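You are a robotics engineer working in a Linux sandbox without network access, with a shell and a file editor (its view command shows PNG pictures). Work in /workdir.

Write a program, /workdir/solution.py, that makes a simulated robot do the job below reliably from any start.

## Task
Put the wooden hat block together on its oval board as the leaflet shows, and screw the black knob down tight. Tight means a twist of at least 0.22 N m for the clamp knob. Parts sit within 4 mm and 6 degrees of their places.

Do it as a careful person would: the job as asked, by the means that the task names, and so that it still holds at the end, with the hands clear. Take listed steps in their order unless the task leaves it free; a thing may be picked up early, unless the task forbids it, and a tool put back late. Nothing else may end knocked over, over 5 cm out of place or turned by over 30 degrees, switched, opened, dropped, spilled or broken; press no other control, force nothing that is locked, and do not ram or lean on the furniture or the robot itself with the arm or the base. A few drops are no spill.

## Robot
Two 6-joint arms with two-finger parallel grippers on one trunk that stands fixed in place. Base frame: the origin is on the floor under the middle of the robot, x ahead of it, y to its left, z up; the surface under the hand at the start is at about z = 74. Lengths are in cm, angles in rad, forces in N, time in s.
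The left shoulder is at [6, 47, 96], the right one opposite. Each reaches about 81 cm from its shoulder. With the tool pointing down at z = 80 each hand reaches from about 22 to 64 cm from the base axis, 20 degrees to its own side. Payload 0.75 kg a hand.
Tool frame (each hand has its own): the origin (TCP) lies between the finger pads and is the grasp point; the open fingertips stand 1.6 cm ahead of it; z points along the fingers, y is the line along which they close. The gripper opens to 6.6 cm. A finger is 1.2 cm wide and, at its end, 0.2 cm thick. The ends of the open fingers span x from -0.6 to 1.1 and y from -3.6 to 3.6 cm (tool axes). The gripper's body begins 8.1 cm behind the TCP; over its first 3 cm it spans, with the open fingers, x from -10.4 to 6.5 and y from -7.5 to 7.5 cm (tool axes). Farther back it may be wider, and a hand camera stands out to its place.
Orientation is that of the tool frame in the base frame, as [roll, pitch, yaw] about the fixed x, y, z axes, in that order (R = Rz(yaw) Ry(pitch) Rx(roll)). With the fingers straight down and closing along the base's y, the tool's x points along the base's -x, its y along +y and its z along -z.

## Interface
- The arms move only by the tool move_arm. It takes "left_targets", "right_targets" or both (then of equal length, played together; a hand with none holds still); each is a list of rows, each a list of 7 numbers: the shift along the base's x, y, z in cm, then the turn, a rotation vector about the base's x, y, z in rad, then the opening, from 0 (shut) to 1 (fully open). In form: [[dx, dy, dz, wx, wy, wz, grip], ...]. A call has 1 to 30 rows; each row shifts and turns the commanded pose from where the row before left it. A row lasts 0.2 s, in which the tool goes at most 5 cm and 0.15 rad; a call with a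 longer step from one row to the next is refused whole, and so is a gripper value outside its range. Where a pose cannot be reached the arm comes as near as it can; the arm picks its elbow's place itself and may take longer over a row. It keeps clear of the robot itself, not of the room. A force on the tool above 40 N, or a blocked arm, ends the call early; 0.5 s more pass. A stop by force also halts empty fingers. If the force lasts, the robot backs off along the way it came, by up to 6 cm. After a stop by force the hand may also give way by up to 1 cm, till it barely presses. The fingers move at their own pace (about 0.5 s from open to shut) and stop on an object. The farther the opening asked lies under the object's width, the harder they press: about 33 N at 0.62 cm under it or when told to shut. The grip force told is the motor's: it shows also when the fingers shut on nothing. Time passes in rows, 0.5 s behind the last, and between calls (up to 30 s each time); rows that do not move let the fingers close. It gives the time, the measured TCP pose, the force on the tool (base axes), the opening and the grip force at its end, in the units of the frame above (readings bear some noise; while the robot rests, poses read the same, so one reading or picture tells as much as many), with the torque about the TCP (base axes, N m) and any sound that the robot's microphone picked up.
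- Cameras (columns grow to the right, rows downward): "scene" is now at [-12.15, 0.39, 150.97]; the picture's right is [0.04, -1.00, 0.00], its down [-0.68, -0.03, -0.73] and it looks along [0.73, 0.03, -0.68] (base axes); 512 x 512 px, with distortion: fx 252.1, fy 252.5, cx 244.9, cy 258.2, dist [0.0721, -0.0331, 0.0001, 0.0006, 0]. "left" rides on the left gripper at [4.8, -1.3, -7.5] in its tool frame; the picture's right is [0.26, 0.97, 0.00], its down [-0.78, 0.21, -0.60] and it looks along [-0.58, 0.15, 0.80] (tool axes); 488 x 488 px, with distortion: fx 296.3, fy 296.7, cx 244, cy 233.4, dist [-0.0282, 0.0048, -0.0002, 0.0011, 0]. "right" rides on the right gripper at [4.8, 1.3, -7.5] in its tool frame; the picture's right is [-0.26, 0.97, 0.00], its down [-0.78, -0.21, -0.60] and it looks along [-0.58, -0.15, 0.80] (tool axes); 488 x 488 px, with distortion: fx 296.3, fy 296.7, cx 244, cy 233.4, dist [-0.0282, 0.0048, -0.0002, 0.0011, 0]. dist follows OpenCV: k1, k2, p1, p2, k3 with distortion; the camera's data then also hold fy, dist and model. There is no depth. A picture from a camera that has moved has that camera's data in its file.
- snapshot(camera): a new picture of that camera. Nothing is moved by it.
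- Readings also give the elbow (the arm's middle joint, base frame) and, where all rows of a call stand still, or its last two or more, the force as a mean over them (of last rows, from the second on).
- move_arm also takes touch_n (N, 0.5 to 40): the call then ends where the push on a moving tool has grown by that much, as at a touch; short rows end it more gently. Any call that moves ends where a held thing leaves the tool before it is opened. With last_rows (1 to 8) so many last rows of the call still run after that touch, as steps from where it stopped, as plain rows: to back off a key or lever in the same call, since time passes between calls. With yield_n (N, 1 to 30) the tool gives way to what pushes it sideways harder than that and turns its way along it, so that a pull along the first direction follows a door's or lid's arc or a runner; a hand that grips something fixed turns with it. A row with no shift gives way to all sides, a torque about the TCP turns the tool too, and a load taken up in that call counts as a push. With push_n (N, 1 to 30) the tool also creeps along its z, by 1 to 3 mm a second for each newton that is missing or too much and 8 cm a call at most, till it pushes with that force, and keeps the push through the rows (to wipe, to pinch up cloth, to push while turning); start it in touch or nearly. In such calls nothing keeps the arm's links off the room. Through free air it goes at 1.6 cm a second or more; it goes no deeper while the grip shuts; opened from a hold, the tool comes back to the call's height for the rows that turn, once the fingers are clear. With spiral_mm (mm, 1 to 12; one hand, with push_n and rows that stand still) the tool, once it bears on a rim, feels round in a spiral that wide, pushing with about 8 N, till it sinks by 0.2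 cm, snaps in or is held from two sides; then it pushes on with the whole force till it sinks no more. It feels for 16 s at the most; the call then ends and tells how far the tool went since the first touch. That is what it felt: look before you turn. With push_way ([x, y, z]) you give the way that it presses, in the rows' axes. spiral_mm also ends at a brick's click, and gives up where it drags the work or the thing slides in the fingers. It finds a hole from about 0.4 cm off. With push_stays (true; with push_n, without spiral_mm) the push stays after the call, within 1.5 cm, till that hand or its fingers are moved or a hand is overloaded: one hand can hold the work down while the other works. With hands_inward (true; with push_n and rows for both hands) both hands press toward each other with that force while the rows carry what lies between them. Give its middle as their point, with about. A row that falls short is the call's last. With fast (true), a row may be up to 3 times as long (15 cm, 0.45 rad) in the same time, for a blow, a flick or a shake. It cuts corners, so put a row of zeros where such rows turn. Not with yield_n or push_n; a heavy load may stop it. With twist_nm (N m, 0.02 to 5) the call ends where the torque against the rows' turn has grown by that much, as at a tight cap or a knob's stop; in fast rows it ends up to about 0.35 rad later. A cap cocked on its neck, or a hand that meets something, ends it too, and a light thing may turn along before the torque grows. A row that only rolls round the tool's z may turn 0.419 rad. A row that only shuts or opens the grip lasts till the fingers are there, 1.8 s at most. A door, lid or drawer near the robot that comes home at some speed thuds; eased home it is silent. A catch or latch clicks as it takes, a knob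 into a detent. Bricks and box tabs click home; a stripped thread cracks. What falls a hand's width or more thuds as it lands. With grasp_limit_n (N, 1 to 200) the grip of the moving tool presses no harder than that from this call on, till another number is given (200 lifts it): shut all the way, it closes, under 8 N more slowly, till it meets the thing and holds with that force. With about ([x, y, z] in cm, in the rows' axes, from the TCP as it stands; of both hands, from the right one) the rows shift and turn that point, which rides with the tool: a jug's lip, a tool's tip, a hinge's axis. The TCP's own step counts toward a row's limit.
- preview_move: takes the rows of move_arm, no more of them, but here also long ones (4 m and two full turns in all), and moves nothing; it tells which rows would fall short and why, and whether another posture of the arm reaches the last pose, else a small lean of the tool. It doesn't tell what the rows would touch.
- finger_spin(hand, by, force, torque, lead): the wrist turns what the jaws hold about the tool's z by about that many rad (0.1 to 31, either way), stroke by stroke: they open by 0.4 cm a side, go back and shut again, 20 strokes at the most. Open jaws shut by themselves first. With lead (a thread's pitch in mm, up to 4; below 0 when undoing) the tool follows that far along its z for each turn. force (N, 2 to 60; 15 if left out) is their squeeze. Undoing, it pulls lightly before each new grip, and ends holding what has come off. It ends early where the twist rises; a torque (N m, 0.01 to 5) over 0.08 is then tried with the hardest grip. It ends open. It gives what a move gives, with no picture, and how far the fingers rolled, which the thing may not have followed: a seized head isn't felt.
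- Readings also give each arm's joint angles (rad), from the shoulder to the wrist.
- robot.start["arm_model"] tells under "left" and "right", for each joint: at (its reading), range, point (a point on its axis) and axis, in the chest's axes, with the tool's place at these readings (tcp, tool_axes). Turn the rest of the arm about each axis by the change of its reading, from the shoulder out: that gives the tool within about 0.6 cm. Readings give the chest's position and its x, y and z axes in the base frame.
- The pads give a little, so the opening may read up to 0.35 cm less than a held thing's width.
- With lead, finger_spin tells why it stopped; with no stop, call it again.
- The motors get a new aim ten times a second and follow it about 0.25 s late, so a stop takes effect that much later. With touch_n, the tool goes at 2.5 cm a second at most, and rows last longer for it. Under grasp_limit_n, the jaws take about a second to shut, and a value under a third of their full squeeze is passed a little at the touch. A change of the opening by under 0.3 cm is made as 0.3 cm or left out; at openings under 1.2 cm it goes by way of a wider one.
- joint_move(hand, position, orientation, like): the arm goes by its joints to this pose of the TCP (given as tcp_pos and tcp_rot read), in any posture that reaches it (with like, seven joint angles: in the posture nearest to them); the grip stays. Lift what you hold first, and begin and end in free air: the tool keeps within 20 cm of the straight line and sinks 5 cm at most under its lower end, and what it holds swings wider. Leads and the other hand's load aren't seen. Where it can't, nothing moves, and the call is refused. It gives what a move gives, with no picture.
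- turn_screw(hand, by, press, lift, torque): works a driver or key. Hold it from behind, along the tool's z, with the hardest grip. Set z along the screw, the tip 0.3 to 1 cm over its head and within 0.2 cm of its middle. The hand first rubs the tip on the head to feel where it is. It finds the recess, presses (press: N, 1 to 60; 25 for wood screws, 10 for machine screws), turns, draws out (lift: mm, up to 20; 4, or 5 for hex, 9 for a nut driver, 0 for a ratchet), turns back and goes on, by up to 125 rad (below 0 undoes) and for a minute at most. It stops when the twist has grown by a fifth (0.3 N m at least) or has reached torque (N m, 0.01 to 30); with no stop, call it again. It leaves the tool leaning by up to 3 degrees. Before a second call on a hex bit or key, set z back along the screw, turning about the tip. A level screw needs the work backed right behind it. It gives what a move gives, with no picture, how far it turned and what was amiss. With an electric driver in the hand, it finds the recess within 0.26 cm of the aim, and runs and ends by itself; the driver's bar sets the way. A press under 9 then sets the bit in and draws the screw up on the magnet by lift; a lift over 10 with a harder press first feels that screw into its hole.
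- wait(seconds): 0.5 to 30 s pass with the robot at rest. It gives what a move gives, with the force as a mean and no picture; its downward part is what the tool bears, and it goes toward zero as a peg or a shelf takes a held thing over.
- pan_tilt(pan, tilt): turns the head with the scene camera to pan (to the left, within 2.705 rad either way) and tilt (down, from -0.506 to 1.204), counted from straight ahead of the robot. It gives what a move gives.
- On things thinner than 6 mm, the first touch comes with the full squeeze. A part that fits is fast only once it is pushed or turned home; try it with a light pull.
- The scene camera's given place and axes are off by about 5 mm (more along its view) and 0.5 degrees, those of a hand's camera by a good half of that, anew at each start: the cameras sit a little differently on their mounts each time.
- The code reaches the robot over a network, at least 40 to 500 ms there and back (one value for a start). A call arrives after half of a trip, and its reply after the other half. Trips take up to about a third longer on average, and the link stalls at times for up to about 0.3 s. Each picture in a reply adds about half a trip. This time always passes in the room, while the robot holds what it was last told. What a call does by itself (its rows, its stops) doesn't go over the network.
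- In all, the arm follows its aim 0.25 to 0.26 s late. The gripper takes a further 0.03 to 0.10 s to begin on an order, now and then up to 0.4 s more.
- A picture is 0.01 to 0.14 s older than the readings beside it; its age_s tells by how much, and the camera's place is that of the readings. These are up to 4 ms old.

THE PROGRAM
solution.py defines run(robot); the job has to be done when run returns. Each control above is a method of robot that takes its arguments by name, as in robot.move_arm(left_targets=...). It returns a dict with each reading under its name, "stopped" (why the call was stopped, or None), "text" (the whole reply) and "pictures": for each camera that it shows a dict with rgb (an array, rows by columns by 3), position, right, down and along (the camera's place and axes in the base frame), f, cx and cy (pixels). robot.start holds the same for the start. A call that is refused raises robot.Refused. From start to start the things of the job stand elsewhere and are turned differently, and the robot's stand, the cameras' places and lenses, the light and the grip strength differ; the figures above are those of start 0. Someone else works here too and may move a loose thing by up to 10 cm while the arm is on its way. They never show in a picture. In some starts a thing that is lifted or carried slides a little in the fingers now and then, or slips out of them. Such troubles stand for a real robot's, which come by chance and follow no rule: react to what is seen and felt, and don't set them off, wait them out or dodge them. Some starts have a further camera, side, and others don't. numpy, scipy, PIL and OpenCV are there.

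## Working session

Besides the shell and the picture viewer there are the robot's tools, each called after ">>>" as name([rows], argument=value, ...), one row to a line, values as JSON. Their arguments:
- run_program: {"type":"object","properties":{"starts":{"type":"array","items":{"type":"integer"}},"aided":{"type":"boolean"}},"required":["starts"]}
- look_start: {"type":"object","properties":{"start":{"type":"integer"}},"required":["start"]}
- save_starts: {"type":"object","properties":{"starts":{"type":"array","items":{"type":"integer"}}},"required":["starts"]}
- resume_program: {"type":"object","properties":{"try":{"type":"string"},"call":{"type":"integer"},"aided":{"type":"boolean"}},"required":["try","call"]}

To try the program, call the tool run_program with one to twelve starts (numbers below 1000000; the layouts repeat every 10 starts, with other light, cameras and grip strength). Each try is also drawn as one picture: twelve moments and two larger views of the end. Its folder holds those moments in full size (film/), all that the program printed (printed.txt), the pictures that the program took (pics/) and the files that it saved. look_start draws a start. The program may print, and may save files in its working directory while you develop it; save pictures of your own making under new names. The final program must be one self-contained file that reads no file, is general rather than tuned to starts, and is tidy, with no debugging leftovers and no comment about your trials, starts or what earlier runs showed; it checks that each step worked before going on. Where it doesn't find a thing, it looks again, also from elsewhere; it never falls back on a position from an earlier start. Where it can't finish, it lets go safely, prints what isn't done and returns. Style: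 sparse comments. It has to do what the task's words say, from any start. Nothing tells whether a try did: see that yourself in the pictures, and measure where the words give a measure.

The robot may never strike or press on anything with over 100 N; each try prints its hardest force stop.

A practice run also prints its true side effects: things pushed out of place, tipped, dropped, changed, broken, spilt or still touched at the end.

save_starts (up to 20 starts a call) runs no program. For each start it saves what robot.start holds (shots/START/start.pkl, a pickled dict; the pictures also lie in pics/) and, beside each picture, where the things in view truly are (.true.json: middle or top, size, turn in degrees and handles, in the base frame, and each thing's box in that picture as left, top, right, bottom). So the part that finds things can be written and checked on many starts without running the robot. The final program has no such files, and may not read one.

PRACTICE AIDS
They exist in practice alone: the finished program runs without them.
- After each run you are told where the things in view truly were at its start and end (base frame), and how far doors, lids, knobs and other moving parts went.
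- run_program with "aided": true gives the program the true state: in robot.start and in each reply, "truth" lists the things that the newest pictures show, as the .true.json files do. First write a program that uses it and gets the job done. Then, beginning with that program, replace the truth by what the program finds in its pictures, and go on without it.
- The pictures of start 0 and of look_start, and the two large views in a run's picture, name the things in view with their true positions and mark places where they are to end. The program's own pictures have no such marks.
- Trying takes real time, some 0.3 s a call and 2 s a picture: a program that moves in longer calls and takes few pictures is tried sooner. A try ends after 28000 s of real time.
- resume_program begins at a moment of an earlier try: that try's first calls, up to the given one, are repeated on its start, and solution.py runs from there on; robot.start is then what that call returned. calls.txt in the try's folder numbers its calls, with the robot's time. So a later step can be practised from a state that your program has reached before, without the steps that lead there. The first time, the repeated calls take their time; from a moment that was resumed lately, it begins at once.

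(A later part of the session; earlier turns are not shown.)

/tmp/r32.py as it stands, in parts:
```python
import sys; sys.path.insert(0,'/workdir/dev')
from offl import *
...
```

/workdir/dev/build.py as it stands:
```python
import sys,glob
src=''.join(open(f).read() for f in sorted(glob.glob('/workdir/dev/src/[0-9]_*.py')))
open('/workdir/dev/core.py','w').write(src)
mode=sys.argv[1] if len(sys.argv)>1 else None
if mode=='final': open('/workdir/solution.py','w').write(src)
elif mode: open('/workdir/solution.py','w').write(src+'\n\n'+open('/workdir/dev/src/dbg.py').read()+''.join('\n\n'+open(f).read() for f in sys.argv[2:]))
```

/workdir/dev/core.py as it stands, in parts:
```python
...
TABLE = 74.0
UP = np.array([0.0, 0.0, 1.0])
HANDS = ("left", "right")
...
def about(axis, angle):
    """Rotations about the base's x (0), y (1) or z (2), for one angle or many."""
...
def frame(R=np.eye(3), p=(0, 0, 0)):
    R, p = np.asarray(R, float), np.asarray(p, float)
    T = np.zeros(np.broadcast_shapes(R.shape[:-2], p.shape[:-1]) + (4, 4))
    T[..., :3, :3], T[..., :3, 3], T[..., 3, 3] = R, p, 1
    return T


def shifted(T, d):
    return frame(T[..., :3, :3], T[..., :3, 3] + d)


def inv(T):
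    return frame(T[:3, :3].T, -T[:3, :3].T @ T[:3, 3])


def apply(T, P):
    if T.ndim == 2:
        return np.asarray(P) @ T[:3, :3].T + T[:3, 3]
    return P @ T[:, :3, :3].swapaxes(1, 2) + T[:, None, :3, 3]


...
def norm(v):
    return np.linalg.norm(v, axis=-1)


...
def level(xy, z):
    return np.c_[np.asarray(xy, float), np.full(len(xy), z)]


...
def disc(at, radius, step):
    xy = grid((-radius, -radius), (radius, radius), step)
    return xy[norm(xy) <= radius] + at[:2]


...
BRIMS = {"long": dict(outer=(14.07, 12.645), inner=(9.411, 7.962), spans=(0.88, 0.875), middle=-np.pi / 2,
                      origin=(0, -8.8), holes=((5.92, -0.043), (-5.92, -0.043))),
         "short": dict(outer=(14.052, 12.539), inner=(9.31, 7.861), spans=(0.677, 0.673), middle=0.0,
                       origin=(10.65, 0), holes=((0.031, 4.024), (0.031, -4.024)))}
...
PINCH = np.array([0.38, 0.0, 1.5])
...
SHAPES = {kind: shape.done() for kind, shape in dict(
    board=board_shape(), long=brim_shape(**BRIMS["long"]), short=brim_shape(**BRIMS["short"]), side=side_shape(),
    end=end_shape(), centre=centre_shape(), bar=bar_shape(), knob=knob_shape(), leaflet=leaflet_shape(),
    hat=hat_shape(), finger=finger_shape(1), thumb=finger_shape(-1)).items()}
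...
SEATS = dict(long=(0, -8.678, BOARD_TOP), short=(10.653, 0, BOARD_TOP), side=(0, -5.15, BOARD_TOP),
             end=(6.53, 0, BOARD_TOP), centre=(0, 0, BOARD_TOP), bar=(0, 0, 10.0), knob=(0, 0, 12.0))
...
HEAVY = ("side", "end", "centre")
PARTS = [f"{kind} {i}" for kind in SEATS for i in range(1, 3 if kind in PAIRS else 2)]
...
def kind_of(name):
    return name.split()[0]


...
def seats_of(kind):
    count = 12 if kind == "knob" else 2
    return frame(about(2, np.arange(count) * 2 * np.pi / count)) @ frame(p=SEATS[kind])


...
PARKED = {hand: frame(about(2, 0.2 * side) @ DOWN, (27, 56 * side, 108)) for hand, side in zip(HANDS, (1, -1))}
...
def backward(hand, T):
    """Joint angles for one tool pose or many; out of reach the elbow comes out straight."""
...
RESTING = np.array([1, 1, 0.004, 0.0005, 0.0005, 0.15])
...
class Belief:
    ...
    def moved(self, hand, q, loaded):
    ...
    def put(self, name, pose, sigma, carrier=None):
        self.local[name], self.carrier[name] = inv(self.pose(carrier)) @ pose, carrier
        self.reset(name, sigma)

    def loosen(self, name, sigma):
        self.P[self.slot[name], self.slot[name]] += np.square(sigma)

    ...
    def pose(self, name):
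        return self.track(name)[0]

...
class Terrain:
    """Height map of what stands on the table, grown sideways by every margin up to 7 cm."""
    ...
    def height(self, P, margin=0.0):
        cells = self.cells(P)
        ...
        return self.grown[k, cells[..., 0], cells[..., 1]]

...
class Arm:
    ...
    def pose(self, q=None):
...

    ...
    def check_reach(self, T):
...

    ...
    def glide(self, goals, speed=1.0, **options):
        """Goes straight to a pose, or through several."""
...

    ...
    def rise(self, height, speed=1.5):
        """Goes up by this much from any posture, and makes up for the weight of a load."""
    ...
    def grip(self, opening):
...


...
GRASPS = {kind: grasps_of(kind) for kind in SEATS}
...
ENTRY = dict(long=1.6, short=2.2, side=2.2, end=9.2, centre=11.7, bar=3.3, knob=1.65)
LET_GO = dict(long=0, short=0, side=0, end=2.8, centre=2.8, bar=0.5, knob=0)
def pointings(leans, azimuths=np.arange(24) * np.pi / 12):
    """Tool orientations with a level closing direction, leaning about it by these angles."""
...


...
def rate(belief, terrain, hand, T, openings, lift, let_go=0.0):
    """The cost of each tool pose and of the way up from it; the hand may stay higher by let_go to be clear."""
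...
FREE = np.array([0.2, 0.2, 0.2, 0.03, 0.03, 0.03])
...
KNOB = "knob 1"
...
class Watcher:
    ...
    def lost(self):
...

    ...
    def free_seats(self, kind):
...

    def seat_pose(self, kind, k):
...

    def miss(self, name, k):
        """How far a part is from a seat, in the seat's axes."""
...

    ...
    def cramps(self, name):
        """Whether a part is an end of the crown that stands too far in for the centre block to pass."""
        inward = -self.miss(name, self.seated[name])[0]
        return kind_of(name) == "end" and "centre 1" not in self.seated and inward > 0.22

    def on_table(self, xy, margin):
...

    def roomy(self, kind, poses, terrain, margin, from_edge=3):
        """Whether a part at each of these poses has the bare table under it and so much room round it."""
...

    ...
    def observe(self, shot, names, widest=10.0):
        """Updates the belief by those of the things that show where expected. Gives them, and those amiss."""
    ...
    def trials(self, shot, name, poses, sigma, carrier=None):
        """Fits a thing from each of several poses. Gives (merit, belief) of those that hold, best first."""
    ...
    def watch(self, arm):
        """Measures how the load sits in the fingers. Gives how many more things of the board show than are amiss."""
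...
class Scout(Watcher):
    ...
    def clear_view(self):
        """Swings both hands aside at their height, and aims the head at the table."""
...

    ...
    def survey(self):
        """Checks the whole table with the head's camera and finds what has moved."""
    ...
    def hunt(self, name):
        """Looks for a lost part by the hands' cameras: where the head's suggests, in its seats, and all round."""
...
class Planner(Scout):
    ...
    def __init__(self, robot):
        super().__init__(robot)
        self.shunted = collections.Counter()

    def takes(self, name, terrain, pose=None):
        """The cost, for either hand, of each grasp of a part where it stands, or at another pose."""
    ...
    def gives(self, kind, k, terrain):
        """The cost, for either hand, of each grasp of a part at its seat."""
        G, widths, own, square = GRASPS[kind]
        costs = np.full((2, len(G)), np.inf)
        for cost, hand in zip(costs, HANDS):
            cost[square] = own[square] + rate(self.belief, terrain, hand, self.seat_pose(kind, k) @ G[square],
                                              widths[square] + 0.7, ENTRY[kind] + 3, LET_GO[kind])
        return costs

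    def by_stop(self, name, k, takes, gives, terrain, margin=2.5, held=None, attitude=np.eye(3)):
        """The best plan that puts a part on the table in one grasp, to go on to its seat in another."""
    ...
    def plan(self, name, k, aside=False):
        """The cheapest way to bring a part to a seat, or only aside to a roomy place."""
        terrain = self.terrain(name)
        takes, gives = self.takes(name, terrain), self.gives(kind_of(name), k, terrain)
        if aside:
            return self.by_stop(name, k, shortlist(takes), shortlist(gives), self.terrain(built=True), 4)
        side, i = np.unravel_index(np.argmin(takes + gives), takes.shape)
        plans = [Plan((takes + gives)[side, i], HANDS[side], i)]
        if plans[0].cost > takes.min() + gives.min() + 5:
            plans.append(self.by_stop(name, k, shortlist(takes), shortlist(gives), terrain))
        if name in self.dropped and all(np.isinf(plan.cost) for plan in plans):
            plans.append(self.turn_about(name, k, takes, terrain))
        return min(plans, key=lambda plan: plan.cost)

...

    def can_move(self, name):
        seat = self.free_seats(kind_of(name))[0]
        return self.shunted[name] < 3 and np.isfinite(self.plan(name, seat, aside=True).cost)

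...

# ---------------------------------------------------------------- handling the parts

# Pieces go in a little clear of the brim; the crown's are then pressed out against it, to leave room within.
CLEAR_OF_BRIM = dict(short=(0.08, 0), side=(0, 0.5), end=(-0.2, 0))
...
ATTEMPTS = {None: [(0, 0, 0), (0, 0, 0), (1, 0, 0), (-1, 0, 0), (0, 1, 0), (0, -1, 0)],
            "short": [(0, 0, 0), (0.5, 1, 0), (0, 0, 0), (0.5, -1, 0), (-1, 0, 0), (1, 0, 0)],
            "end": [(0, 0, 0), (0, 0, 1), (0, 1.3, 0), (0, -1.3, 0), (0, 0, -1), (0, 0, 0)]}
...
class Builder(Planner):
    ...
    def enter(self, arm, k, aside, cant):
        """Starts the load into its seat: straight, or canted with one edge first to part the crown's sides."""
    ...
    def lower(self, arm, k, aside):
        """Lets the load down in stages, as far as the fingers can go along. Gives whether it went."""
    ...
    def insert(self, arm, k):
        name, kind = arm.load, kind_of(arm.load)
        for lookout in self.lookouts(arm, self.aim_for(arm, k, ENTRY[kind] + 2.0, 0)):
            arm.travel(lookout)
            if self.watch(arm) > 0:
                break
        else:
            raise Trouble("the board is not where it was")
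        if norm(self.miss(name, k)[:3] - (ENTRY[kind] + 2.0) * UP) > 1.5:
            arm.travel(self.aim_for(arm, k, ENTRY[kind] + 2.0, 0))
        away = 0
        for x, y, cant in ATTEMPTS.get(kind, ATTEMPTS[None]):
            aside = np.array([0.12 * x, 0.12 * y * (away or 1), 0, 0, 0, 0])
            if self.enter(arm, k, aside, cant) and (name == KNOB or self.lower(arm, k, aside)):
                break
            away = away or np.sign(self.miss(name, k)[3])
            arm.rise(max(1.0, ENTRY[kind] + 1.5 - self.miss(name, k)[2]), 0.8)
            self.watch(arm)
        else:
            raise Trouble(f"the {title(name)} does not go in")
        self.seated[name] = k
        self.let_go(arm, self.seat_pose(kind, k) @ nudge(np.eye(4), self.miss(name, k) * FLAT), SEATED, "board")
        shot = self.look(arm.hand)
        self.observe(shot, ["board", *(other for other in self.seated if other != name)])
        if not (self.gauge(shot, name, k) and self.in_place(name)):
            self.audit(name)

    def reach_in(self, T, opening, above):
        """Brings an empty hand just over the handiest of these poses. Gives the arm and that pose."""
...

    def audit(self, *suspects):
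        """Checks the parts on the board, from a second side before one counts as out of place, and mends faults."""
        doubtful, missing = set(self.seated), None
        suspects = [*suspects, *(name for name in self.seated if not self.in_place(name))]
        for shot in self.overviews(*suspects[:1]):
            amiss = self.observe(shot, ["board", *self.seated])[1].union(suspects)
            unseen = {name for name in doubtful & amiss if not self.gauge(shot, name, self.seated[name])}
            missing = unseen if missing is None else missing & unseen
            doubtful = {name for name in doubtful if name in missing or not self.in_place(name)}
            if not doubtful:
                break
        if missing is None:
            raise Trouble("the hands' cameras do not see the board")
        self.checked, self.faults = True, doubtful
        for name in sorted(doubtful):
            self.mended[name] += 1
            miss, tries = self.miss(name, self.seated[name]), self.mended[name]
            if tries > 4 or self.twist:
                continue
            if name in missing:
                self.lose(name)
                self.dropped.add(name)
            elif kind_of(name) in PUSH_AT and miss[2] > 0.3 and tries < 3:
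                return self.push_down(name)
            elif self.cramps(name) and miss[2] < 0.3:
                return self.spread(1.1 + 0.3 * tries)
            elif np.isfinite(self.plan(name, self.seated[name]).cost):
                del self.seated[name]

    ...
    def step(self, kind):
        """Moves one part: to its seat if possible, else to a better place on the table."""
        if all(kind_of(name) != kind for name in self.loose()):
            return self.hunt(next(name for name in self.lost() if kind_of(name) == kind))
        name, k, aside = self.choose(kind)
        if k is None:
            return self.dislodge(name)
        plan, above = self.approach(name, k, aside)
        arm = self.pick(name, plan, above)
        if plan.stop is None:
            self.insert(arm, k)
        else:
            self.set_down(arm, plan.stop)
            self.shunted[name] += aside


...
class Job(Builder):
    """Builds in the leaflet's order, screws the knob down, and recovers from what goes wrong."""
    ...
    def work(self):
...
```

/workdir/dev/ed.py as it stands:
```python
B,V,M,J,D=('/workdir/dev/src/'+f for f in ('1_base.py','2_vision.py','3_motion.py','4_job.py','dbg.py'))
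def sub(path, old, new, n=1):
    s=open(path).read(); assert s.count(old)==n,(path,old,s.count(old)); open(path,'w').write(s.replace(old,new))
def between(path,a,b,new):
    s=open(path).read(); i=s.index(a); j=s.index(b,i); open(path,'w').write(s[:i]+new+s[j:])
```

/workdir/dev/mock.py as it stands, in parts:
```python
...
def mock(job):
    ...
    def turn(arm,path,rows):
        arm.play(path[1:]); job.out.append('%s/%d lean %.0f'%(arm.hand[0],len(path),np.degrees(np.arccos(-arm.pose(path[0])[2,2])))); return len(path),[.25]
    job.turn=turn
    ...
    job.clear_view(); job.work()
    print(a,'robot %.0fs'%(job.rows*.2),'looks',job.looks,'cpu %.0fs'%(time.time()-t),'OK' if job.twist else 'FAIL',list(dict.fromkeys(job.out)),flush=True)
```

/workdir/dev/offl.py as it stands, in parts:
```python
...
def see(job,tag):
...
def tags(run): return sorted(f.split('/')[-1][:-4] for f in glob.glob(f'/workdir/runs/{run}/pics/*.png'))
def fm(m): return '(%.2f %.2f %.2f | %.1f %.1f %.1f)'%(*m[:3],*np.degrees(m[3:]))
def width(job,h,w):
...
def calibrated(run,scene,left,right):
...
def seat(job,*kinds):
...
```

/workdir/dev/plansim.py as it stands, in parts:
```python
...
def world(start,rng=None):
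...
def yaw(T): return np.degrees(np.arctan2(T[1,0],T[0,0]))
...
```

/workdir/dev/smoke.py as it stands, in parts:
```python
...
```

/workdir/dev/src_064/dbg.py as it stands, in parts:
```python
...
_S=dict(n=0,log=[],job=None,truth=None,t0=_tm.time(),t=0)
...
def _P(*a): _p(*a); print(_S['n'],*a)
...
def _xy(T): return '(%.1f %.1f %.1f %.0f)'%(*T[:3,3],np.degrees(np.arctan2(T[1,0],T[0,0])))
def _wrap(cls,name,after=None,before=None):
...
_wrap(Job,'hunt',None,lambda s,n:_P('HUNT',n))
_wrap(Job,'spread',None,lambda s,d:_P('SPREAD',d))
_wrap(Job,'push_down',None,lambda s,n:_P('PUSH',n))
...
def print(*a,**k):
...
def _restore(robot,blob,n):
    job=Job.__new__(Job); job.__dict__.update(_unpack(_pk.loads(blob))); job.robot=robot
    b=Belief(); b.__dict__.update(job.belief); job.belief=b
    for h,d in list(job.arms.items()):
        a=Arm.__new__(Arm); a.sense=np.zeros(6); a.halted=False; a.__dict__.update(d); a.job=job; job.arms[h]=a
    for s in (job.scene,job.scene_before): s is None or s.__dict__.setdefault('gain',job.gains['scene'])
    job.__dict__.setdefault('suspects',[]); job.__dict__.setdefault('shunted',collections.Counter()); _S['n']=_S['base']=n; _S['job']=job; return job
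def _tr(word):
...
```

View /tmp/c52.png

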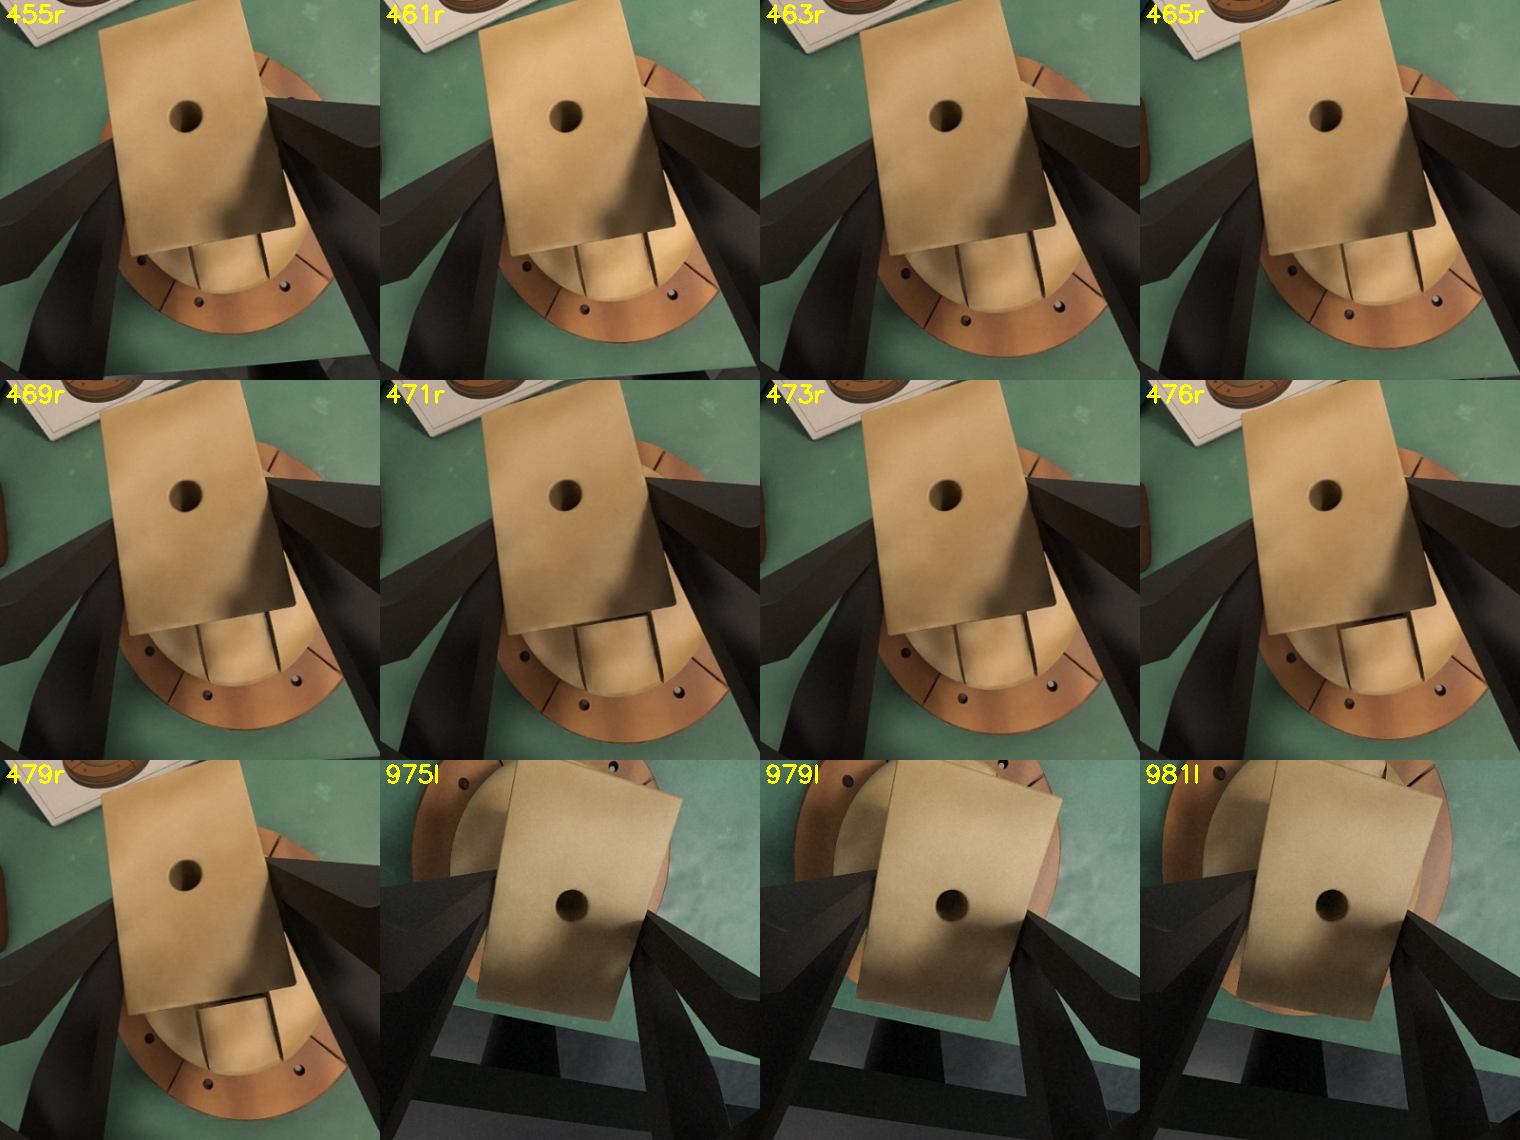

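```bash
cd /workdir/dev; cat /tmp/r32.py | head -30; cat > /tmp/r52.py <<'EOF'
import sys; sys.path.insert(0,'/workdir/dev')
from offl import *
run='064_start52'
job=calibrated(run,'010_scene',['013','016','019','022'],['028','031','034','037'])
job.calibrated={'left','right'}
seat(job,'long','short','side','end')
for h,t in (('right','435'),('left','539')):
    s=see(job,f'{t}_{h}'); job.belief.loosen('board',RESTING*.3); print(job.observe(s,['board',*job.seated]))
    print(' '.join(n.replace(' ','')+fm(job.miss(n,k)) for n,k in job.seated.items() if kind_of(n) in HEAVY))
job.belief.moved('left',backward('left',PARKED['left']),None)
arm=job.arms['right']; n='centre 1'; width(job,'right',4.7)
s=see(job,'455_right'); G=GRASPS['centre'][0]
T=job.belief.pose('right'); seatp=job.seat_pose('centre',0)
cand=[T@inv(g) for g in G[GRASPS['centre'][3]] if (T@inv(g))[2,2]>.97]
f=job.trials(s,n,cand,FREE,'right'); job.belief=f[0][1]; arm.load=n; arm.span=4.8
k=min((0,1),key=lambda k:norm(job.miss(n,k)[3:])) if len(seats_of('centre'))>1 else 0
T=[t for t in tags(run) if t.endswith('right') and 455<=int(t.split('_')[0])<=521]
for t in sorted(T,key=lambda t:int(t.split('_')[0])):
    job.robot.next=t; r=job.watch(arm); m=job.miss(n,k)
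    print(t,r,fm(m),'foot',apply(inv(job.seat_pose('centre',k))@job.belief.pose(n),np.zeros(3)).round(2))
print(' '.join(n.replace(' ','')+fm(job.miss(n,k)) for n,k in job.seated.items() if kind_of(n) in HEAVY))
EOF
timeout 550 python /tmp/r52.py
```

```text
import sys; sys.path.insert(0,'/workdir/dev')
from offl import *
job=calibrated('060_start32','016_scene',['019','022','025','027'],['032','035','038','040'])
seat(job,'long','short','side')
def park(h): job.belief.moved(h,backward(h,PARKED[h]),None)
def rep(t):
    print(t,' '.join(n.replace(' ','')+fm(job.miss(n,k)) for n,k in job.seated.items() if kind_of(n) in HEAVY),end=' ')
    back=inv(job.belief.pose('board')); F=[apply(back@job.belief.pose(n),[(-8,2.684,8),(8,2.684,8)]) for n in('side 1','side 2')]
    print('gap at x=-8, +8: %.2f %.2f'%(F[1][1,1]-F[0][0,1],F[1][0,1]-F[0][1,1]))
ims=[]
def step(t,w=6.6,loose=1.0):
    h=t.split('_')[1]; park('left' if h=='right' else 'right'); width(job,h,w); s=see(job,t); job.belief.loosen('board',RESTING*0.1)
    for n in job.seated:
        if kind_of(n) in HEAVY: job.belief.loosen(n,SEATED*loose)
    r=job.observe(s,['board',*job.seated]); rep(t); ims.append(overlay(job.belief,s,scale=1)); 
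    if r[1]: print('   amiss',r[1])
    return s
step('204_left') if 0 else 0
step('248_right',5.8); print(job.belief.pose('board')[:3,3],job.seat_pose('end',0)[:3,3])
k=0 if job.seat_pose('end',0)[0,3]>48 else 1
job.belief.put('end 1',job.seat_pose('end',k),SEATED*2,'board'); job.seated['end 1']=k
step('345_left',6.0);step('347_left');step('350_right');step('353_left',3.6);step('367_left');step('433_left');step('436_right');step('441_right')
tile(ims,3,'/tmp/v.png')
013 True 016 True 019 True 022 True 028 True 031 True 034 True 037 True 
({'side 1', 'long 1', 'end 2', 'end 1', 'short 2', 'side 2'}, set())
side1(-0.19 -0.13 0.00 | 0.0 -0.0 -0.3) side2(-0.04 -0.16 -0.00 | 0.0 -0.0 -0.3) end1(-0.05 -0.02 -0.00 | 0.0 -0.0 -0.1) end2(0.16 -0.09 -0.00 | 0.0 -0.0 -0.4)
({'side 1', 'long 2', 'board', 'end 2', 'end 1', 'short 2', 'side 2', 'short 1'}, set())
side1(-0.19 -0.14 0.00 | -0.0 -0.0 -0.4) side2(-0.04 -0.16 -0.00 | 0.0 -0.0 -0.3) end1(-0.07 -0.05 0.00 | 0.0 -0.0 -0.8) end2(0.16 -0.09 -0.00 | 0.0 -0.0 -0.4)
455_right 6 (0.38 0.37 12.77 | 0.6 -2.0 -0.6) foot [ 0.38  0.37 12.77]
461_right 6 (-0.05 -0.02 12.67 | -0.0 -0.6 -0.4) foot [-0.05 -0.02 12.67]
463_right 6 (-0.19 -0.33 11.68 | 0.3 0.4 0.3) foot [-0.19 -0.33 11.68]
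465_right 6 (-0.11 -0.47 13.28 | 0.4 0.1 0.3) foot [-0.11 -0.47 13.28]
469_right 6 (0.03 -0.09 12.81 | -0.3 0.2 -0.4) foot [ 0.03 -0.09 12.81]
471_right 6 (-0.04 -0.23 11.67 | 0.4 0.3 0.8) foot [-0.04 -0.23 11.67]
473_right 5 (0.15 -0.05 12.92 | 1.3 -0.5 0.8) foot [ 0.15 -0.05 12.92]
476_right 5 (-0.15 -0.12 12.76 | -0.2 -0.3 -0.2) foot [-0.15 -0.12 12.76]
479_right 5 (-0.10 -0.03 12.59 | 0.1 -0.3 -0.4) foot [-0.1  -0.03 12.59]
481_right 5 (-0.09 -0.17 11.75 | 0.3 -1.3 0.3) foot [-0.09 -0.17 11.75]
483_right 5 (-0.01 -0.30 13.28 | 0.8 -1.5 0.3) foot [-0.01 -0.3  13.28]
489_right 5 (0.17 -0.16 12.87 | -0.4 -0.4 -0.0) foot [ 0.17 -0.16 12.87]
492_right 5 (0.14 -0.13 12.96 | -0.4 0.3 -0.0) foot [ 0.14 -0.13 12.96]
494_right 5 (0.19 -0.04 12.61 | 0.2 -0.1 -0.4) foot [ 0.19 -0.04 12.61]
496_right 5 (0.03 -0.15 11.63 | 0.7 -1.0 0.9) foot [ 0.03 -0.15 11.63]
498_right 5 (0.15 -0.20 13.14 | 1.1 -1.5 1.0) foot [ 0.15 -0.2  13.14]
500_right 5 (0.03 0.01 12.74 | 0.0 -0.1 -0.1) foot [ 0.03  0.01 12.74]
502_right 5 (-0.17 -0.23 11.67 | 0.5 -0.3 1.2) foot [-0.17 -0.23 11.67]
504_right 5 (-0.21 -0.29 13.26 | 1.0 -0.2 1.2) foot [-0.21 -0.29 13.26]
509_right 5 (0.14 -0.22 12.12 | -0.1 -1.2 -0.6) foot [ 0.14 -0.22 12.12]
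515_right 6 (0.03 -0.31 12.75 | -0.4 -0.2 0.2) foot [ 0.03 -0.31 12.75]
517_right 5 (0.03 -0.39 12.87 | -0.5 0.3 0.4) foot [ 0.03 -0.39 12.87]
519_right 5 (-0.03 -0.51 11.60 | 0.5 0.4 1.7) foot [-0.03 -0.51 11.6 ]
521_right 5 (0.10 -0.42 12.59 | 1.2 -0.2 2.0) foot [ 0.1  -0.42 12.59]
side1(-0.23 -0.01 0.01 | 0.0 -0.0 -0.0) side2(0.09 -0.22 0.00 | -0.0 0.0 0.1) end1(-0.13 -0.03 0.00 | 0.0 -0.0 -0.6) end2(0.26 -0.15 -0.07 | 0.0 0.0 0.5)
```

```bash
cd /workdir/dev; cat > /tmp/e2.py <<'EOF'
import sys; sys.path.insert(0,'/workdir/dev')
from ed import *
sub(J,'''        self.shunted = collections.Counter()

    def takes''','''        self.shunted, self.balked = collections.Counter(), collections.Counter()

    def takes''')
sub(J,'''        """The cost, for either hand, of each grasp of a part at its seat."""
''','''        """The cost, for either hand, of each grasp of a part at its seat; it is more for a hand that failed there."""
''')
sub(J,'''                                              widths[square] + 0.7, ENTRY[kind] + 3, LET_GO[kind])
        return costs
''','''                                              widths[square] + 0.7, ENTRY[kind] + 3, LET_GO[kind])
            cost += 3 * min(self.balked[kind, hand] - min(self.balked[kind, other] for other in HANDS), 2)
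        return costs
''')
between(J,'''        terrain = self.terrain(name)
        takes, gives = self.takes(name, terrain), self.gives(kind_of(name), k, terrain)
''','''        if aside:
            return self.by_stop''','''        terrain = self.terrain(name)
        takes = self.takes(name, terrain)
        gives = self.gives(kind_of(name), k, self.terrain(*self.loose()) if aside else terrain)
''')
between(J,'    def can_move(self, name):','''

# ---------------------------------------------------------------- handling the parts''','''    def clearing(self, names):
        """The first of these parts that can be put aside, in the form of a choice."""
        for name in names:
            k = self.free_seats(kind_of(name))[0]
            if self.shunted[name] < 3 and np.isfinite(self.plan(name, k, aside=True).cost):
                return name, k, True

    def crowding(self, name, k):
        """As few other loose parts as have to go before a hand can bring a part to its seat."""
        def served(gone):
            return np.isfinite(self.gives(kind_of(name), k, self.terrain(name, *gone))).any()

        others = [other for other in self.loose() if other != name]
        for other in list(others) if served(others) else ():
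            if served(set(others) - {other}):
                others.remove(other)
        return others if served(others) else []

    def choose(self, kind):
        """The part to go on with, its seat (none if it can't be taken), and whether it only has to go aside."""
        loose = self.loose()
        names = [name for name in loose if kind_of(name) == kind]
        first = sorted(self.dropped.intersection(names))[:1] or names
        if kind in ("side", "end"):
            later, order = self.terrain(*loose, built=True), list(SEATS).index
            hemmed = self.clearing(name for name in loose
                                   if order(kind_of(name)) > order(kind) and np.isinf(self.takes(name, later)).all())
            if hemmed:
                return hemmed
        costs = {(name, k): self.plan(name, k).cost for name in names for k in self.free_seats(kind)}

        def with_partner(pair):
            others = [min(cost, 50) for (name, k), cost in costs.items() if name != pair[0] and k != pair[1]]
            return costs[pair] + 1.001 * min(others, default=0)

        name, k = min((pair for pair in costs if pair[0] in first), key=with_partner)
        if np.isfinite(costs[name, k]):
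            return name, k, False
        choice = self.clearing(self.crowding(name, k))
        for test in (self.workable, self.drag):
            if choice or test(name, self.terrain(name)):
                break
            choice = self.clearing(other for other in loose if other != name and test(name, self.terrain(name, other)))
        return choice or (name, None, False)

    def board_shift(self):
        """A clear way over the table that brings the board within good reach, if it is not."""
        def worst_seat(shift):
            seats = [(shifted(self.seat_pose(kind, k), shift), GRASPS[kind]) for kind in BRIMS for k in (0, 1)]
            return max(np.min([own + rate(self.belief, bare, hand, seat @ G, 0, 5) for hand in HANDS])
                       for seat, (G, _, own, _) in seats)

        bare, pose = Terrain([]), self.belief.pose("board")
        now = worst_seat(0 * UP)
        if now > 2 and self.shunted["board"] < 3:
            self.shunted["board"] += 1
            terrain, shifts = self.terrain("board", *self.seated), level(disc(np.zeros(2), 12, 2), 0)
            for share in (0.5, 1):
                shifts = shifts[self.roomy("board", shifted(pose, share * shifts), terrain, 0.5, 0)]
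            costs = [worst_seat(shift) + 0.2 * norm(shift) for shift in shifts]
            if min(costs, default=now) < now - 0.2:
                return shifts[np.argmin(costs)]
''')
sub(J,'''        away = 0
        for x, y, cant in ATTEMPTS.get(kind, ATTEMPTS[None]):
            aside = np.array([0.12 * x, 0.12 * y * (away or 1), 0, 0, 0, 0])
            if self.enter(arm, k, aside, cant) and (name == KNOB or self.lower(arm, k, aside)):
                break
            away = away or np.sign(self.miss(name, k)[3])
            arm.rise(max(1.0, ENTRY[kind] + 1.5 - self.miss(name, k)[2]), 0.8)
            self.watch(arm)
        else:
''','''        away, drift = 0, np.zeros(2)
        for x, y, cant in ATTEMPTS.get(kind, ATTEMPTS[None]):
            spot = 0.12 * np.array([x, y * (away or 1)])
            aside = np.r_[spot - drift, 0, 0, 0, 0]
            if self.enter(arm, k, aside, cant) and (name == KNOB or self.lower(arm, k, aside)):
                break
            miss = self.miss(name, k)
            away = away or np.sign(miss[3])
            if kind in ("centre", "bar") and miss[2] > ENTRY[kind] - 0.6:
                # Where it has come down on the rod tells how the arm drifts on the way.
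                drift += 0.7 * np.clip(miss[:2] - spot, -0.3, 0.3)
            arm.rise(max(1.0, ENTRY[kind] + 1.5 - miss[2]), 0.8)
            self.watch(arm)
        else:
            self.balked[kind, arm.hand] += 1
''')
sub(J,'''    def audit(self, *suspects):
''','''    def slide_board(self, shift):
        """Takes the board low on its rod and slides it over the table."""
        R, pose = pointings(np.radians(np.arange(-60, 61, 10))), self.belief.pose("board")
        arm, T = self.reach_in(frame(R, apply(pose, 6 * UP) - R @ PINCH), 3.6, 9)
        arm.check_reach(shifted(T, shift))
        arm.glide(T, 0.7)
        arm.grip(0)
        if arm.width > 0.3:
            before = arm.pose()
            arm.glide(shifted(T, shift), 0.5)
            self.belief.put("board", shifted(pose, (arm.pose() - before)[:3, 3] * (1, 1, 0)), RESTING)
        arm.grip(3.6)
        arm.rise(9)
        self.checked = False

    def audit(self, *suspects):
''')
sub(J,'''            return self.hunt(next(name for name in self.lost() if kind_of(name) == kind))
''','''            return self.hunt(next(name for name in self.lost() if kind_of(name) == kind))
        shift = self.board_shift() if kind in BRIMS else None
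        if shift is not None:
            return self.slide_board(shift)
''')
sub(D,"job.__dict__.setdefault('shunted',collections.Counter());","job.__dict__.setdefault('shunted',collections.Counter()); job.__dict__.setdefault('balked',collections.Counter());")
sub(D,"_wrap(Job,'spread',","_wrap(Job,'slide_board',lambda s,r,d:_P('SLID',_xy(s.belief.pose('board'))),lambda s,d:_P('SLIDE',d,_xy(s.belief.pose('board'))))\n_wrap(Job,'spread',")
EOF
python /tmp/e2.py; python build.py; awk 'length>120' core.py; grep -n "can_move" core.py; grep -n "^RESTING" core.py; sed -n '/^def disc/,/^def /p; /^def shifted/,/^def /p' core.py; sed -n '/    def put(self/,/    def forget/p' core.py; python - <<'EOF'
import sys; sys.path.insert(0,'.')
from core import *
s=SHAPES['board'].skin; print(s.shape, s[::3][:, :2].min(0), s[::3][:, :2].max(0)); r=s[::3]; e=r[(r[:,0]/15.2)**2+(r[:,1]/13.7)**2>.9]; a=np.sort(np.arctan2(e[:,1],e[:,0])); print(len(e),np.diff(a).max())
EOF
```

```text
344:RESTING = np.array([1, 1, 0.004, 0.0005, 0.0005, 0.15])
def shifted(T, d):
    return frame(T[..., :3, :3], T[..., :3, 3] + d)


def inv(T):
def disc(at, radius, step):
    xy = grid((-radius, -radius), (radius, radius), step)
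    return xy[norm(xy) <= radius] + at[:2]


# ---------------------------------------------------------------- the things of the job

PLAIN, HOLE, STEEL = range(3)


class Shape:
    """Edges to match against pictures, and convex solids that hide and obstruct."""

    def __init__(self):
        self.edges, self.solids, self.outlines = [], [], {}

    def add_edges(self, A, B, n1, n2, tag):
        crease = (np.sum(n1 * n2, 1) < 0.85) | (tag == HOLE)
        self.edges.append(np.c_[A, B, n1, n2, crease, np.full(len(A), tag)])

    def solid(self, V):
        hull = ConvexHull(V)
        planes = hull.equations[np.unique(hull.equations.round(4), axis=0, return_index=True)[1]]
        mid = (V.min(0) + V.max(0)) / 2
        self.solids.append((planes, V[hull.vertices], mid, norm(V - mid).max()))
        return hull

    def convex(self, *rings, tag=PLAIN):
        V = np.vstack(rings)
        hull = self.solid(V)
        face, corner = np.nonzero(hull.neighbors > np.arange(len(hull.neighbors))[:, None])
        A, B = (V[hull.simplices[face, (corner + k) % 3]] for k in (1, 2))
        n1, n2 = hull.equations[face, :3], hull.equations[hull.neighbors[face, corner], :3]
        keep = np.sum(n1 * n2, 1) < 1 - 1e-7
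        self.add_edges(A[keep], B[keep], n1[keep], n2[keep], tag)
        return self

    def prism(self, xy, height):
        after = np.roll(xy, -1, 0)
        side = unit(np.cross(level(after - xy, 0), UP))
        up = np.tile(UP, (len(xy), 1))
        self.add_edges(level(xy, 0), level(after, 0), side, -up, PLAIN)
        self.add_edges(level(xy, height), level(after, height), side, up, PLAIN)
        self.add_edges(level(xy, 0), level(xy, height), side, np.roll(side, 1, 0), PLAIN)
        return self

    def hole(self, at, radius, z):
        A, up = level(circle(radius, at, 24), z), np.tile(UP, (24, 1))
        self.add_edges(A, np.roll(A, -1, 0), up, up, HOLE)
        return self

    def done(self):
        E = np.vstack(self.edges)
        cuts = np.ceil(norm(E[:, 3:6] - E[:, :3]) + 1e-6).astype(int)
        step = (np.arange(cuts.sum()) - np.repeat(np.cumsum(cuts) - cuts, cuts))[:, None]
        E = np.repeat(E, cuts, 0)
        piece = (E[:, 3:6] - E[:, :3]) / np.repeat(cuts, cuts)[:, None]
        self.A, self.B = E[:, :3] + piece * step, E[:, :3] + piece * (step + 1)
        self.n1, self.n2, self.crease, self.tag = E[:, 6:9], E[:, 9:12], E[:, 12] > 0, E[:, 13].astype(int)
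        cells = np.floor(self.A / 0.9)
        self.skin = self.A[np.unique(cells, axis=0, return_index=True)[1]]
        self.height = self.A[:, 2].max()
        self.core = UP * self.A[self.tag == PLAIN, 2].max() / 2
        return self


FEET, BOARD_TOP, PIN_TOP, ROD_TOP = 0.2, 1.6, 3.2, 13.3
LONG_PIN, SHORT_PIN = (5.93, 8.721), (10.684, 4.024)
BRIMS = {"long": dict(outer=(14.07, 12.645), inner=(9.411, 7.962), spans=(0.88, 0.875), middle=-np.pi / 2,
                      origin=(0, -8.8), holes=((5.92, -0.043), (-5.92, -0.043))),
         "short": dict(outer=(14.052, 12.539), inner=(9.31, 7.861), spans=(0.677, 0.673), middle=0.0,
                       origin=(10.65, 0), holes=((0.031, 4.024), (0.031, -4.024)))}


def board_shape():
    def put(self, name, pose, sigma, carrier=None):
        self.local[name], self.carrier[name] = inv(self.pose(carrier)) @ pose, carrier
        self.reset(name, sigma)

    def loosen(self, name, sigma):
        self.P[self.slot[name], self.slot[name]] += np.square(sigma)

    def spread(self, name):
        return np.sqrt(self.P[self.slot[name], self.slot[name]])

    def forget(self, name):
(298, 3) [-15.16745563 -13.7       ] [15.2 13.7]
63 0.19401545554585342
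```

```bash
cd /workdir/dev; cat > /tmp/e3.py <<'EOF'
import sys; sys.path.insert(0,'/workdir/dev')
from ed import *
sub(J,"self.shunted, self.balked = collections.Counter(), collections.Counter()","self.shunted, self.balked = collections.Counter(), {}")
sub(J,"            cost += 3 * min(self.balked[kind, hand] - min(self.balked[kind, other] for other in HANDS), 2)\n","            cost += 3 * (self.balked.get(kind) == hand)\n")
sub(J,"it is more for a hand that failed there.","it is more for the hand that failed last.")
sub(J,"            self.balked[kind, arm.hand] += 1\n","            self.balked[kind] = arm.hand\n")
sub(J,'''        others = [other for other in self.loose() if other != name]
        for other in list(others) if served(others) else ():
            if served(set(others) - {other}):
                others.remove(other)
        return others if served(others) else []
''','''        others = set(self.loose()) - {name}
        if not served(others):
            return []
        for other in sorted(others):
            if served(others - {other}):
                others.remove(other)
        return sorted(others)
''')
sub(D,"job.__dict__.setdefault('balked',collections.Counter());","job.__dict__.setdefault('balked',{});")
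EOF
python /tmp/e3.py; python build.py; awk 'length>120' core.py
cat > mockb.py <<'EOF'
"""mockb.py seeds: the mock with the board (or, for odd hundreds, one part) moved by up to 10 cm"""
from mock import *
def clear(job,n,T,m=.5):
    sk=apply(T,SHAPES[kind_of(n)].skin); rim=sk[:,:2]
    return job.terrain(n).height(rim,m).max()<TABLE+.1 and job.on_table(rim,0).all()
core.print=lambda *a:None
for a in sys.argv[1:]:
    seed=int(a); job=world(seed%10); mock(job); t=time.time(); rng=np.random.default_rng(seed); job.calibrated={'left','right'}
    n='board' if seed//100%2==0 else PARTS[rng.integers(len(PARTS))]
    for _ in range(200):
        T0=job.belief.pose(n); d=rng.uniform(4,10); an=rng.uniform(0,2*np.pi)
        T=shifted(frame(about(2,rng.normal(0,.15))@T0[:3,:3],T0[:3,3]),(d*np.cos(an),d*np.sin(an),0))
        if seed==49: T=frame(about(2,np.radians(-86)),(55.3,19.6,74.2)); break
        if clear(job,n,T): break
    else: T=T0
    job.belief.put(n,T,RESTING); S=job.slide_board
    def slide(d,job=job,S=S):
        job.out.append('SLIDE %s'%d[:2]); job.want=.6; S(d)
    job.slide_board=slide
    job.clear_view(); job.work()
    print(a,n,'(%.0f %.0f)>(%.0f %.0f %.0f)'%(*T0[:2,3],*T[:2,3],yaw(T)),'robot %.0fs'%(job.rows*.2),'cpu %.0fs'%(time.time()-t),'OK' if job.twist else 'FAIL',[x for x in dict.fromkeys(job.out) if x[1]!='/'],flush=True)
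EOF
sed -i 's/return len(path),\[.25\]/return len(path),[.5]/; s/np.arccos(-arm.pose(path\[0\])\[2,2\])/np.arccos(min(1,-arm.pose(path[0])[2,2]))/' mock.py
export OMP_NUM_THREADS=1 OPENBLAS_NUM_THREADS=1
(timeout 570 python mockb.py 49 0 1 2 3 4 5 6 7 8 9 10 11 12 13 > /tmp/m1.txt 2>&1 &) ; timeout 570 python mockb.py 14 15 16 17 18 19 20 21 22 23 24 25 26 27 28 29 > /tmp/m2.txt 2>&1; cat /tmp/m1.txt /tmp/m2.txt | cut -c1-300
```

```text
49 board (50 15)>(55 20 -86) robot 779s cpu 38s OK ['end 1(70 32)>(35 13)', 'long 2(36 -21)>(35 -13)', 'short 2(50 -29)>(38 -4)', 'side 2(68 -27)>(41 -7)', 'end 2(65 -5)>(41 4)', 'centre 1(49 -9)>(41 -1)']
0 board (47 10)>(48 6 173) robot 604s cpu 28s OK ['short 2(41 -19)>(38 -13)', 'centre 1(41 -42)>(32 -7)']
1 board (46 0)>(38 5 -87) robot 540s cpu 20s OK []
2 board (42 6)>(47 8 -175) robot 644s cpu 31s OK ['end 2(71 -26)>(32 -7)', 'centre 1(45 -45)>(32 -7)']
3 board (49 4)>(49 9 -87) robot 647s cpu 36s OK ['short 2(46 -21)>(44 -16)', 'side 2(65 -31)>(41 -10)', 'end 2(54 -18)>(32 -1)', 'centre 1(54 -43)>(32 -4)']
4 board (46 0)>(52 -1 -81) robot 608s cpu 28s OK ['SLIDE [-4.  2.]', 'end 1(58 19)>(55 22)']
5 board (50 6)>(52 13 -91) robot 680s cpu 27s OK ['end 2(69 6)>(32 22)', 'side 2(60 -19)>(44 -7)', 'centre 1(61 -36)>(35 -1)']
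6 board (44 8)>(38 6 -83) robot 549s cpu 18s OK []
7 board (48 -3)>(50 -7 173) robot 709s cpu 33s OK ['short 1(40 25)>(38 13)', 'side 1(59 32)>(38 10)', 'end 1(54 17)>(38 10)', 'bar 1(49 28)>(32 7)']
8 board (42 15)>(46 14 -98) robot 626s cpu 29s OK ['short 2(51 -8)>(38 -4)', 'centre 1(45 -28)>(32 -1)']
9 board (50 15)>(44 16 -78) robot 642s cpu 32s OK ['side 2(68 -27)>(38 -4)', 'end 2(65 -5)>(38 -4)', 'centre 1(49 -9)>(32 -1)']
10 board (47 10)>(42 10 171) robot 591s cpu 20s OK ['centre 1(41 -42)>(32 -7)']
11 board (46 0)>(41 0 -79) robot 562s cpu 25s OK ['end 1(64 10)>(44 22)']
12 board (42 6)>(47 5 -171) robot 579s cpu 19s OK ['end 2(71 -26)>(32 -10)']
13 board (49 4)>(54 7 -88) robot 688s cpu 37s OK ['SLIDE [-4.  2.]', 'short 2(46 -21)>(44 -16)', 'side 2(65 -31)>(41 -10)', 'end 2(54 -18)>(32 -1)', 'centre 1(54 -43)>(32 -4)']
14 board (46 0)>(54 -0 -100) robot 586s cpu 30s OK ['SLIDE [-4. -2.]', 'end 1(58 19)>(55 22)']
15 board (50 6)>(53 -1 -100) robot 668s cpu 46s OK ['side 2(60 -19)>(32 -7)', 'end 2(69 6)>(35 7)', 'end 1(66 34)>(55 22)', 'bar 1(56 34)>(32 16)']
16 board (44 8)>(40 3 -94) robot 538s cpu 18s OK []
17 board (48 -3)>(41 -1 172) robot 547s cpu 17s OK []
18 board (42 15)>(47 14 -83) robot 655s cpu 30s OK ['short 2(51 -8)>(38 -4)', 'end 2(76 -23)>(32 -1)', 'centre 1(45 -28)>(32 -1)']
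19 board (50 15)>(56 12 -86) robot 757s cpu 39s OK ['SLIDE [-4.  2.]', 'long 2(36 -21)>(35 -13)', 'short 2(50 -29)>(38 -10)', 'side 2(68 -27)>(38 -7)', 'end 2(65 -5)>(32 1)', 'centre 1(49 -9)>(35 1)']
20 board (47 10)>(41 11 -178) robot 640s cpu 25s OK ['end 2(62 -12)>(32 -7)', 'centre 1(41 -42)>(32 -7)']
21 board (46 0)>(42 -3 -97) robot 616s cpu 29s OK ['end 1(64 10)>(44 19)']
22 board (42 6)>(47 3 -175) robot 571s cpu 20s OK ['end 2(71 -26)>(32 -10)']
23 board (49 4)>(50 10 -84) robot 657s cpu 32s OK ['short 2(46 -21)>(44 -16)', 'side 2(65 -31)>(41 -10)', 'end 2(54 -18)>(35 -4)', 'centre 1(54 -43)>(32 -4)']
24 board (46 0)>(39 -3 -92) robot 540s cpu 17s OK []
25 board (50 6)>(50 1 -89) robot 613s cpu 32s OK ['SLIDE [-4.  2.]', 'end 2(69 6)>(38 22)']
26 board (44 8)>(39 7 -85) robot 550s cpu 15s OK []
27 board (48 -3)>(40 2 167) robot 571s cpu 18s OK []
28 board (42 15)>(46 16 -83) robot 658s cpu 29s OK ['short 2(51 -8)>(38 -4)', 'end 2(76 -23)>(32 1)', 'centre 1(45 -28)>(35 -1)']
29 board (50 15)>(46 15 -91) robot 656s cpu 31s OK ['side 2(68 -27)>(35 -7)', 'end 2(65 -5)>(38 -4)', 'centre 1(49 -9)>(32 -1)']
```

```bash
cd /workdir/dev; cat > /tmp/x_slide.py <<'EOF'
def _main(robot):
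    job=Job(robot); _S['job']=job
    b=[t for t in robot.start.get('truth',[]) if t['name']=='block board']
    if not (b and norm(np.subtract(b[0]['centre'][:2],(49.6,6.3)))<0.8): return job.work()
    todo={0:np.array([-6.,2,0]),1:np.array([-1.5,-1.5,0])}
    job.board_shift=lambda:todo.pop(len(job.seated),None)
    A=job.advance
    job.advance=lambda:len(job.seated)>=2 or A()
    job.work(); job.survey()
EOF
python build.py dbg /tmp/x_slide.py; python smoke.py | head -3
export OMP_NUM_THREADS=1 OPENBLAS_NUM_THREADS=1
nohup python mockb.py $(seq 100 159) > /tmp/m3.txt 2>&1 &
nohup python mockb.py $(seq 30 48) $(seq 50 79) > /tmp/m4.txt 2>&1 &
```

```text
4 END t 0 real 0 cpu 1
ok smoke end
['log.txt', 'cp_0.pkl', 'log.pkl']    0    0.0 CHECKPOINT () real 0
```

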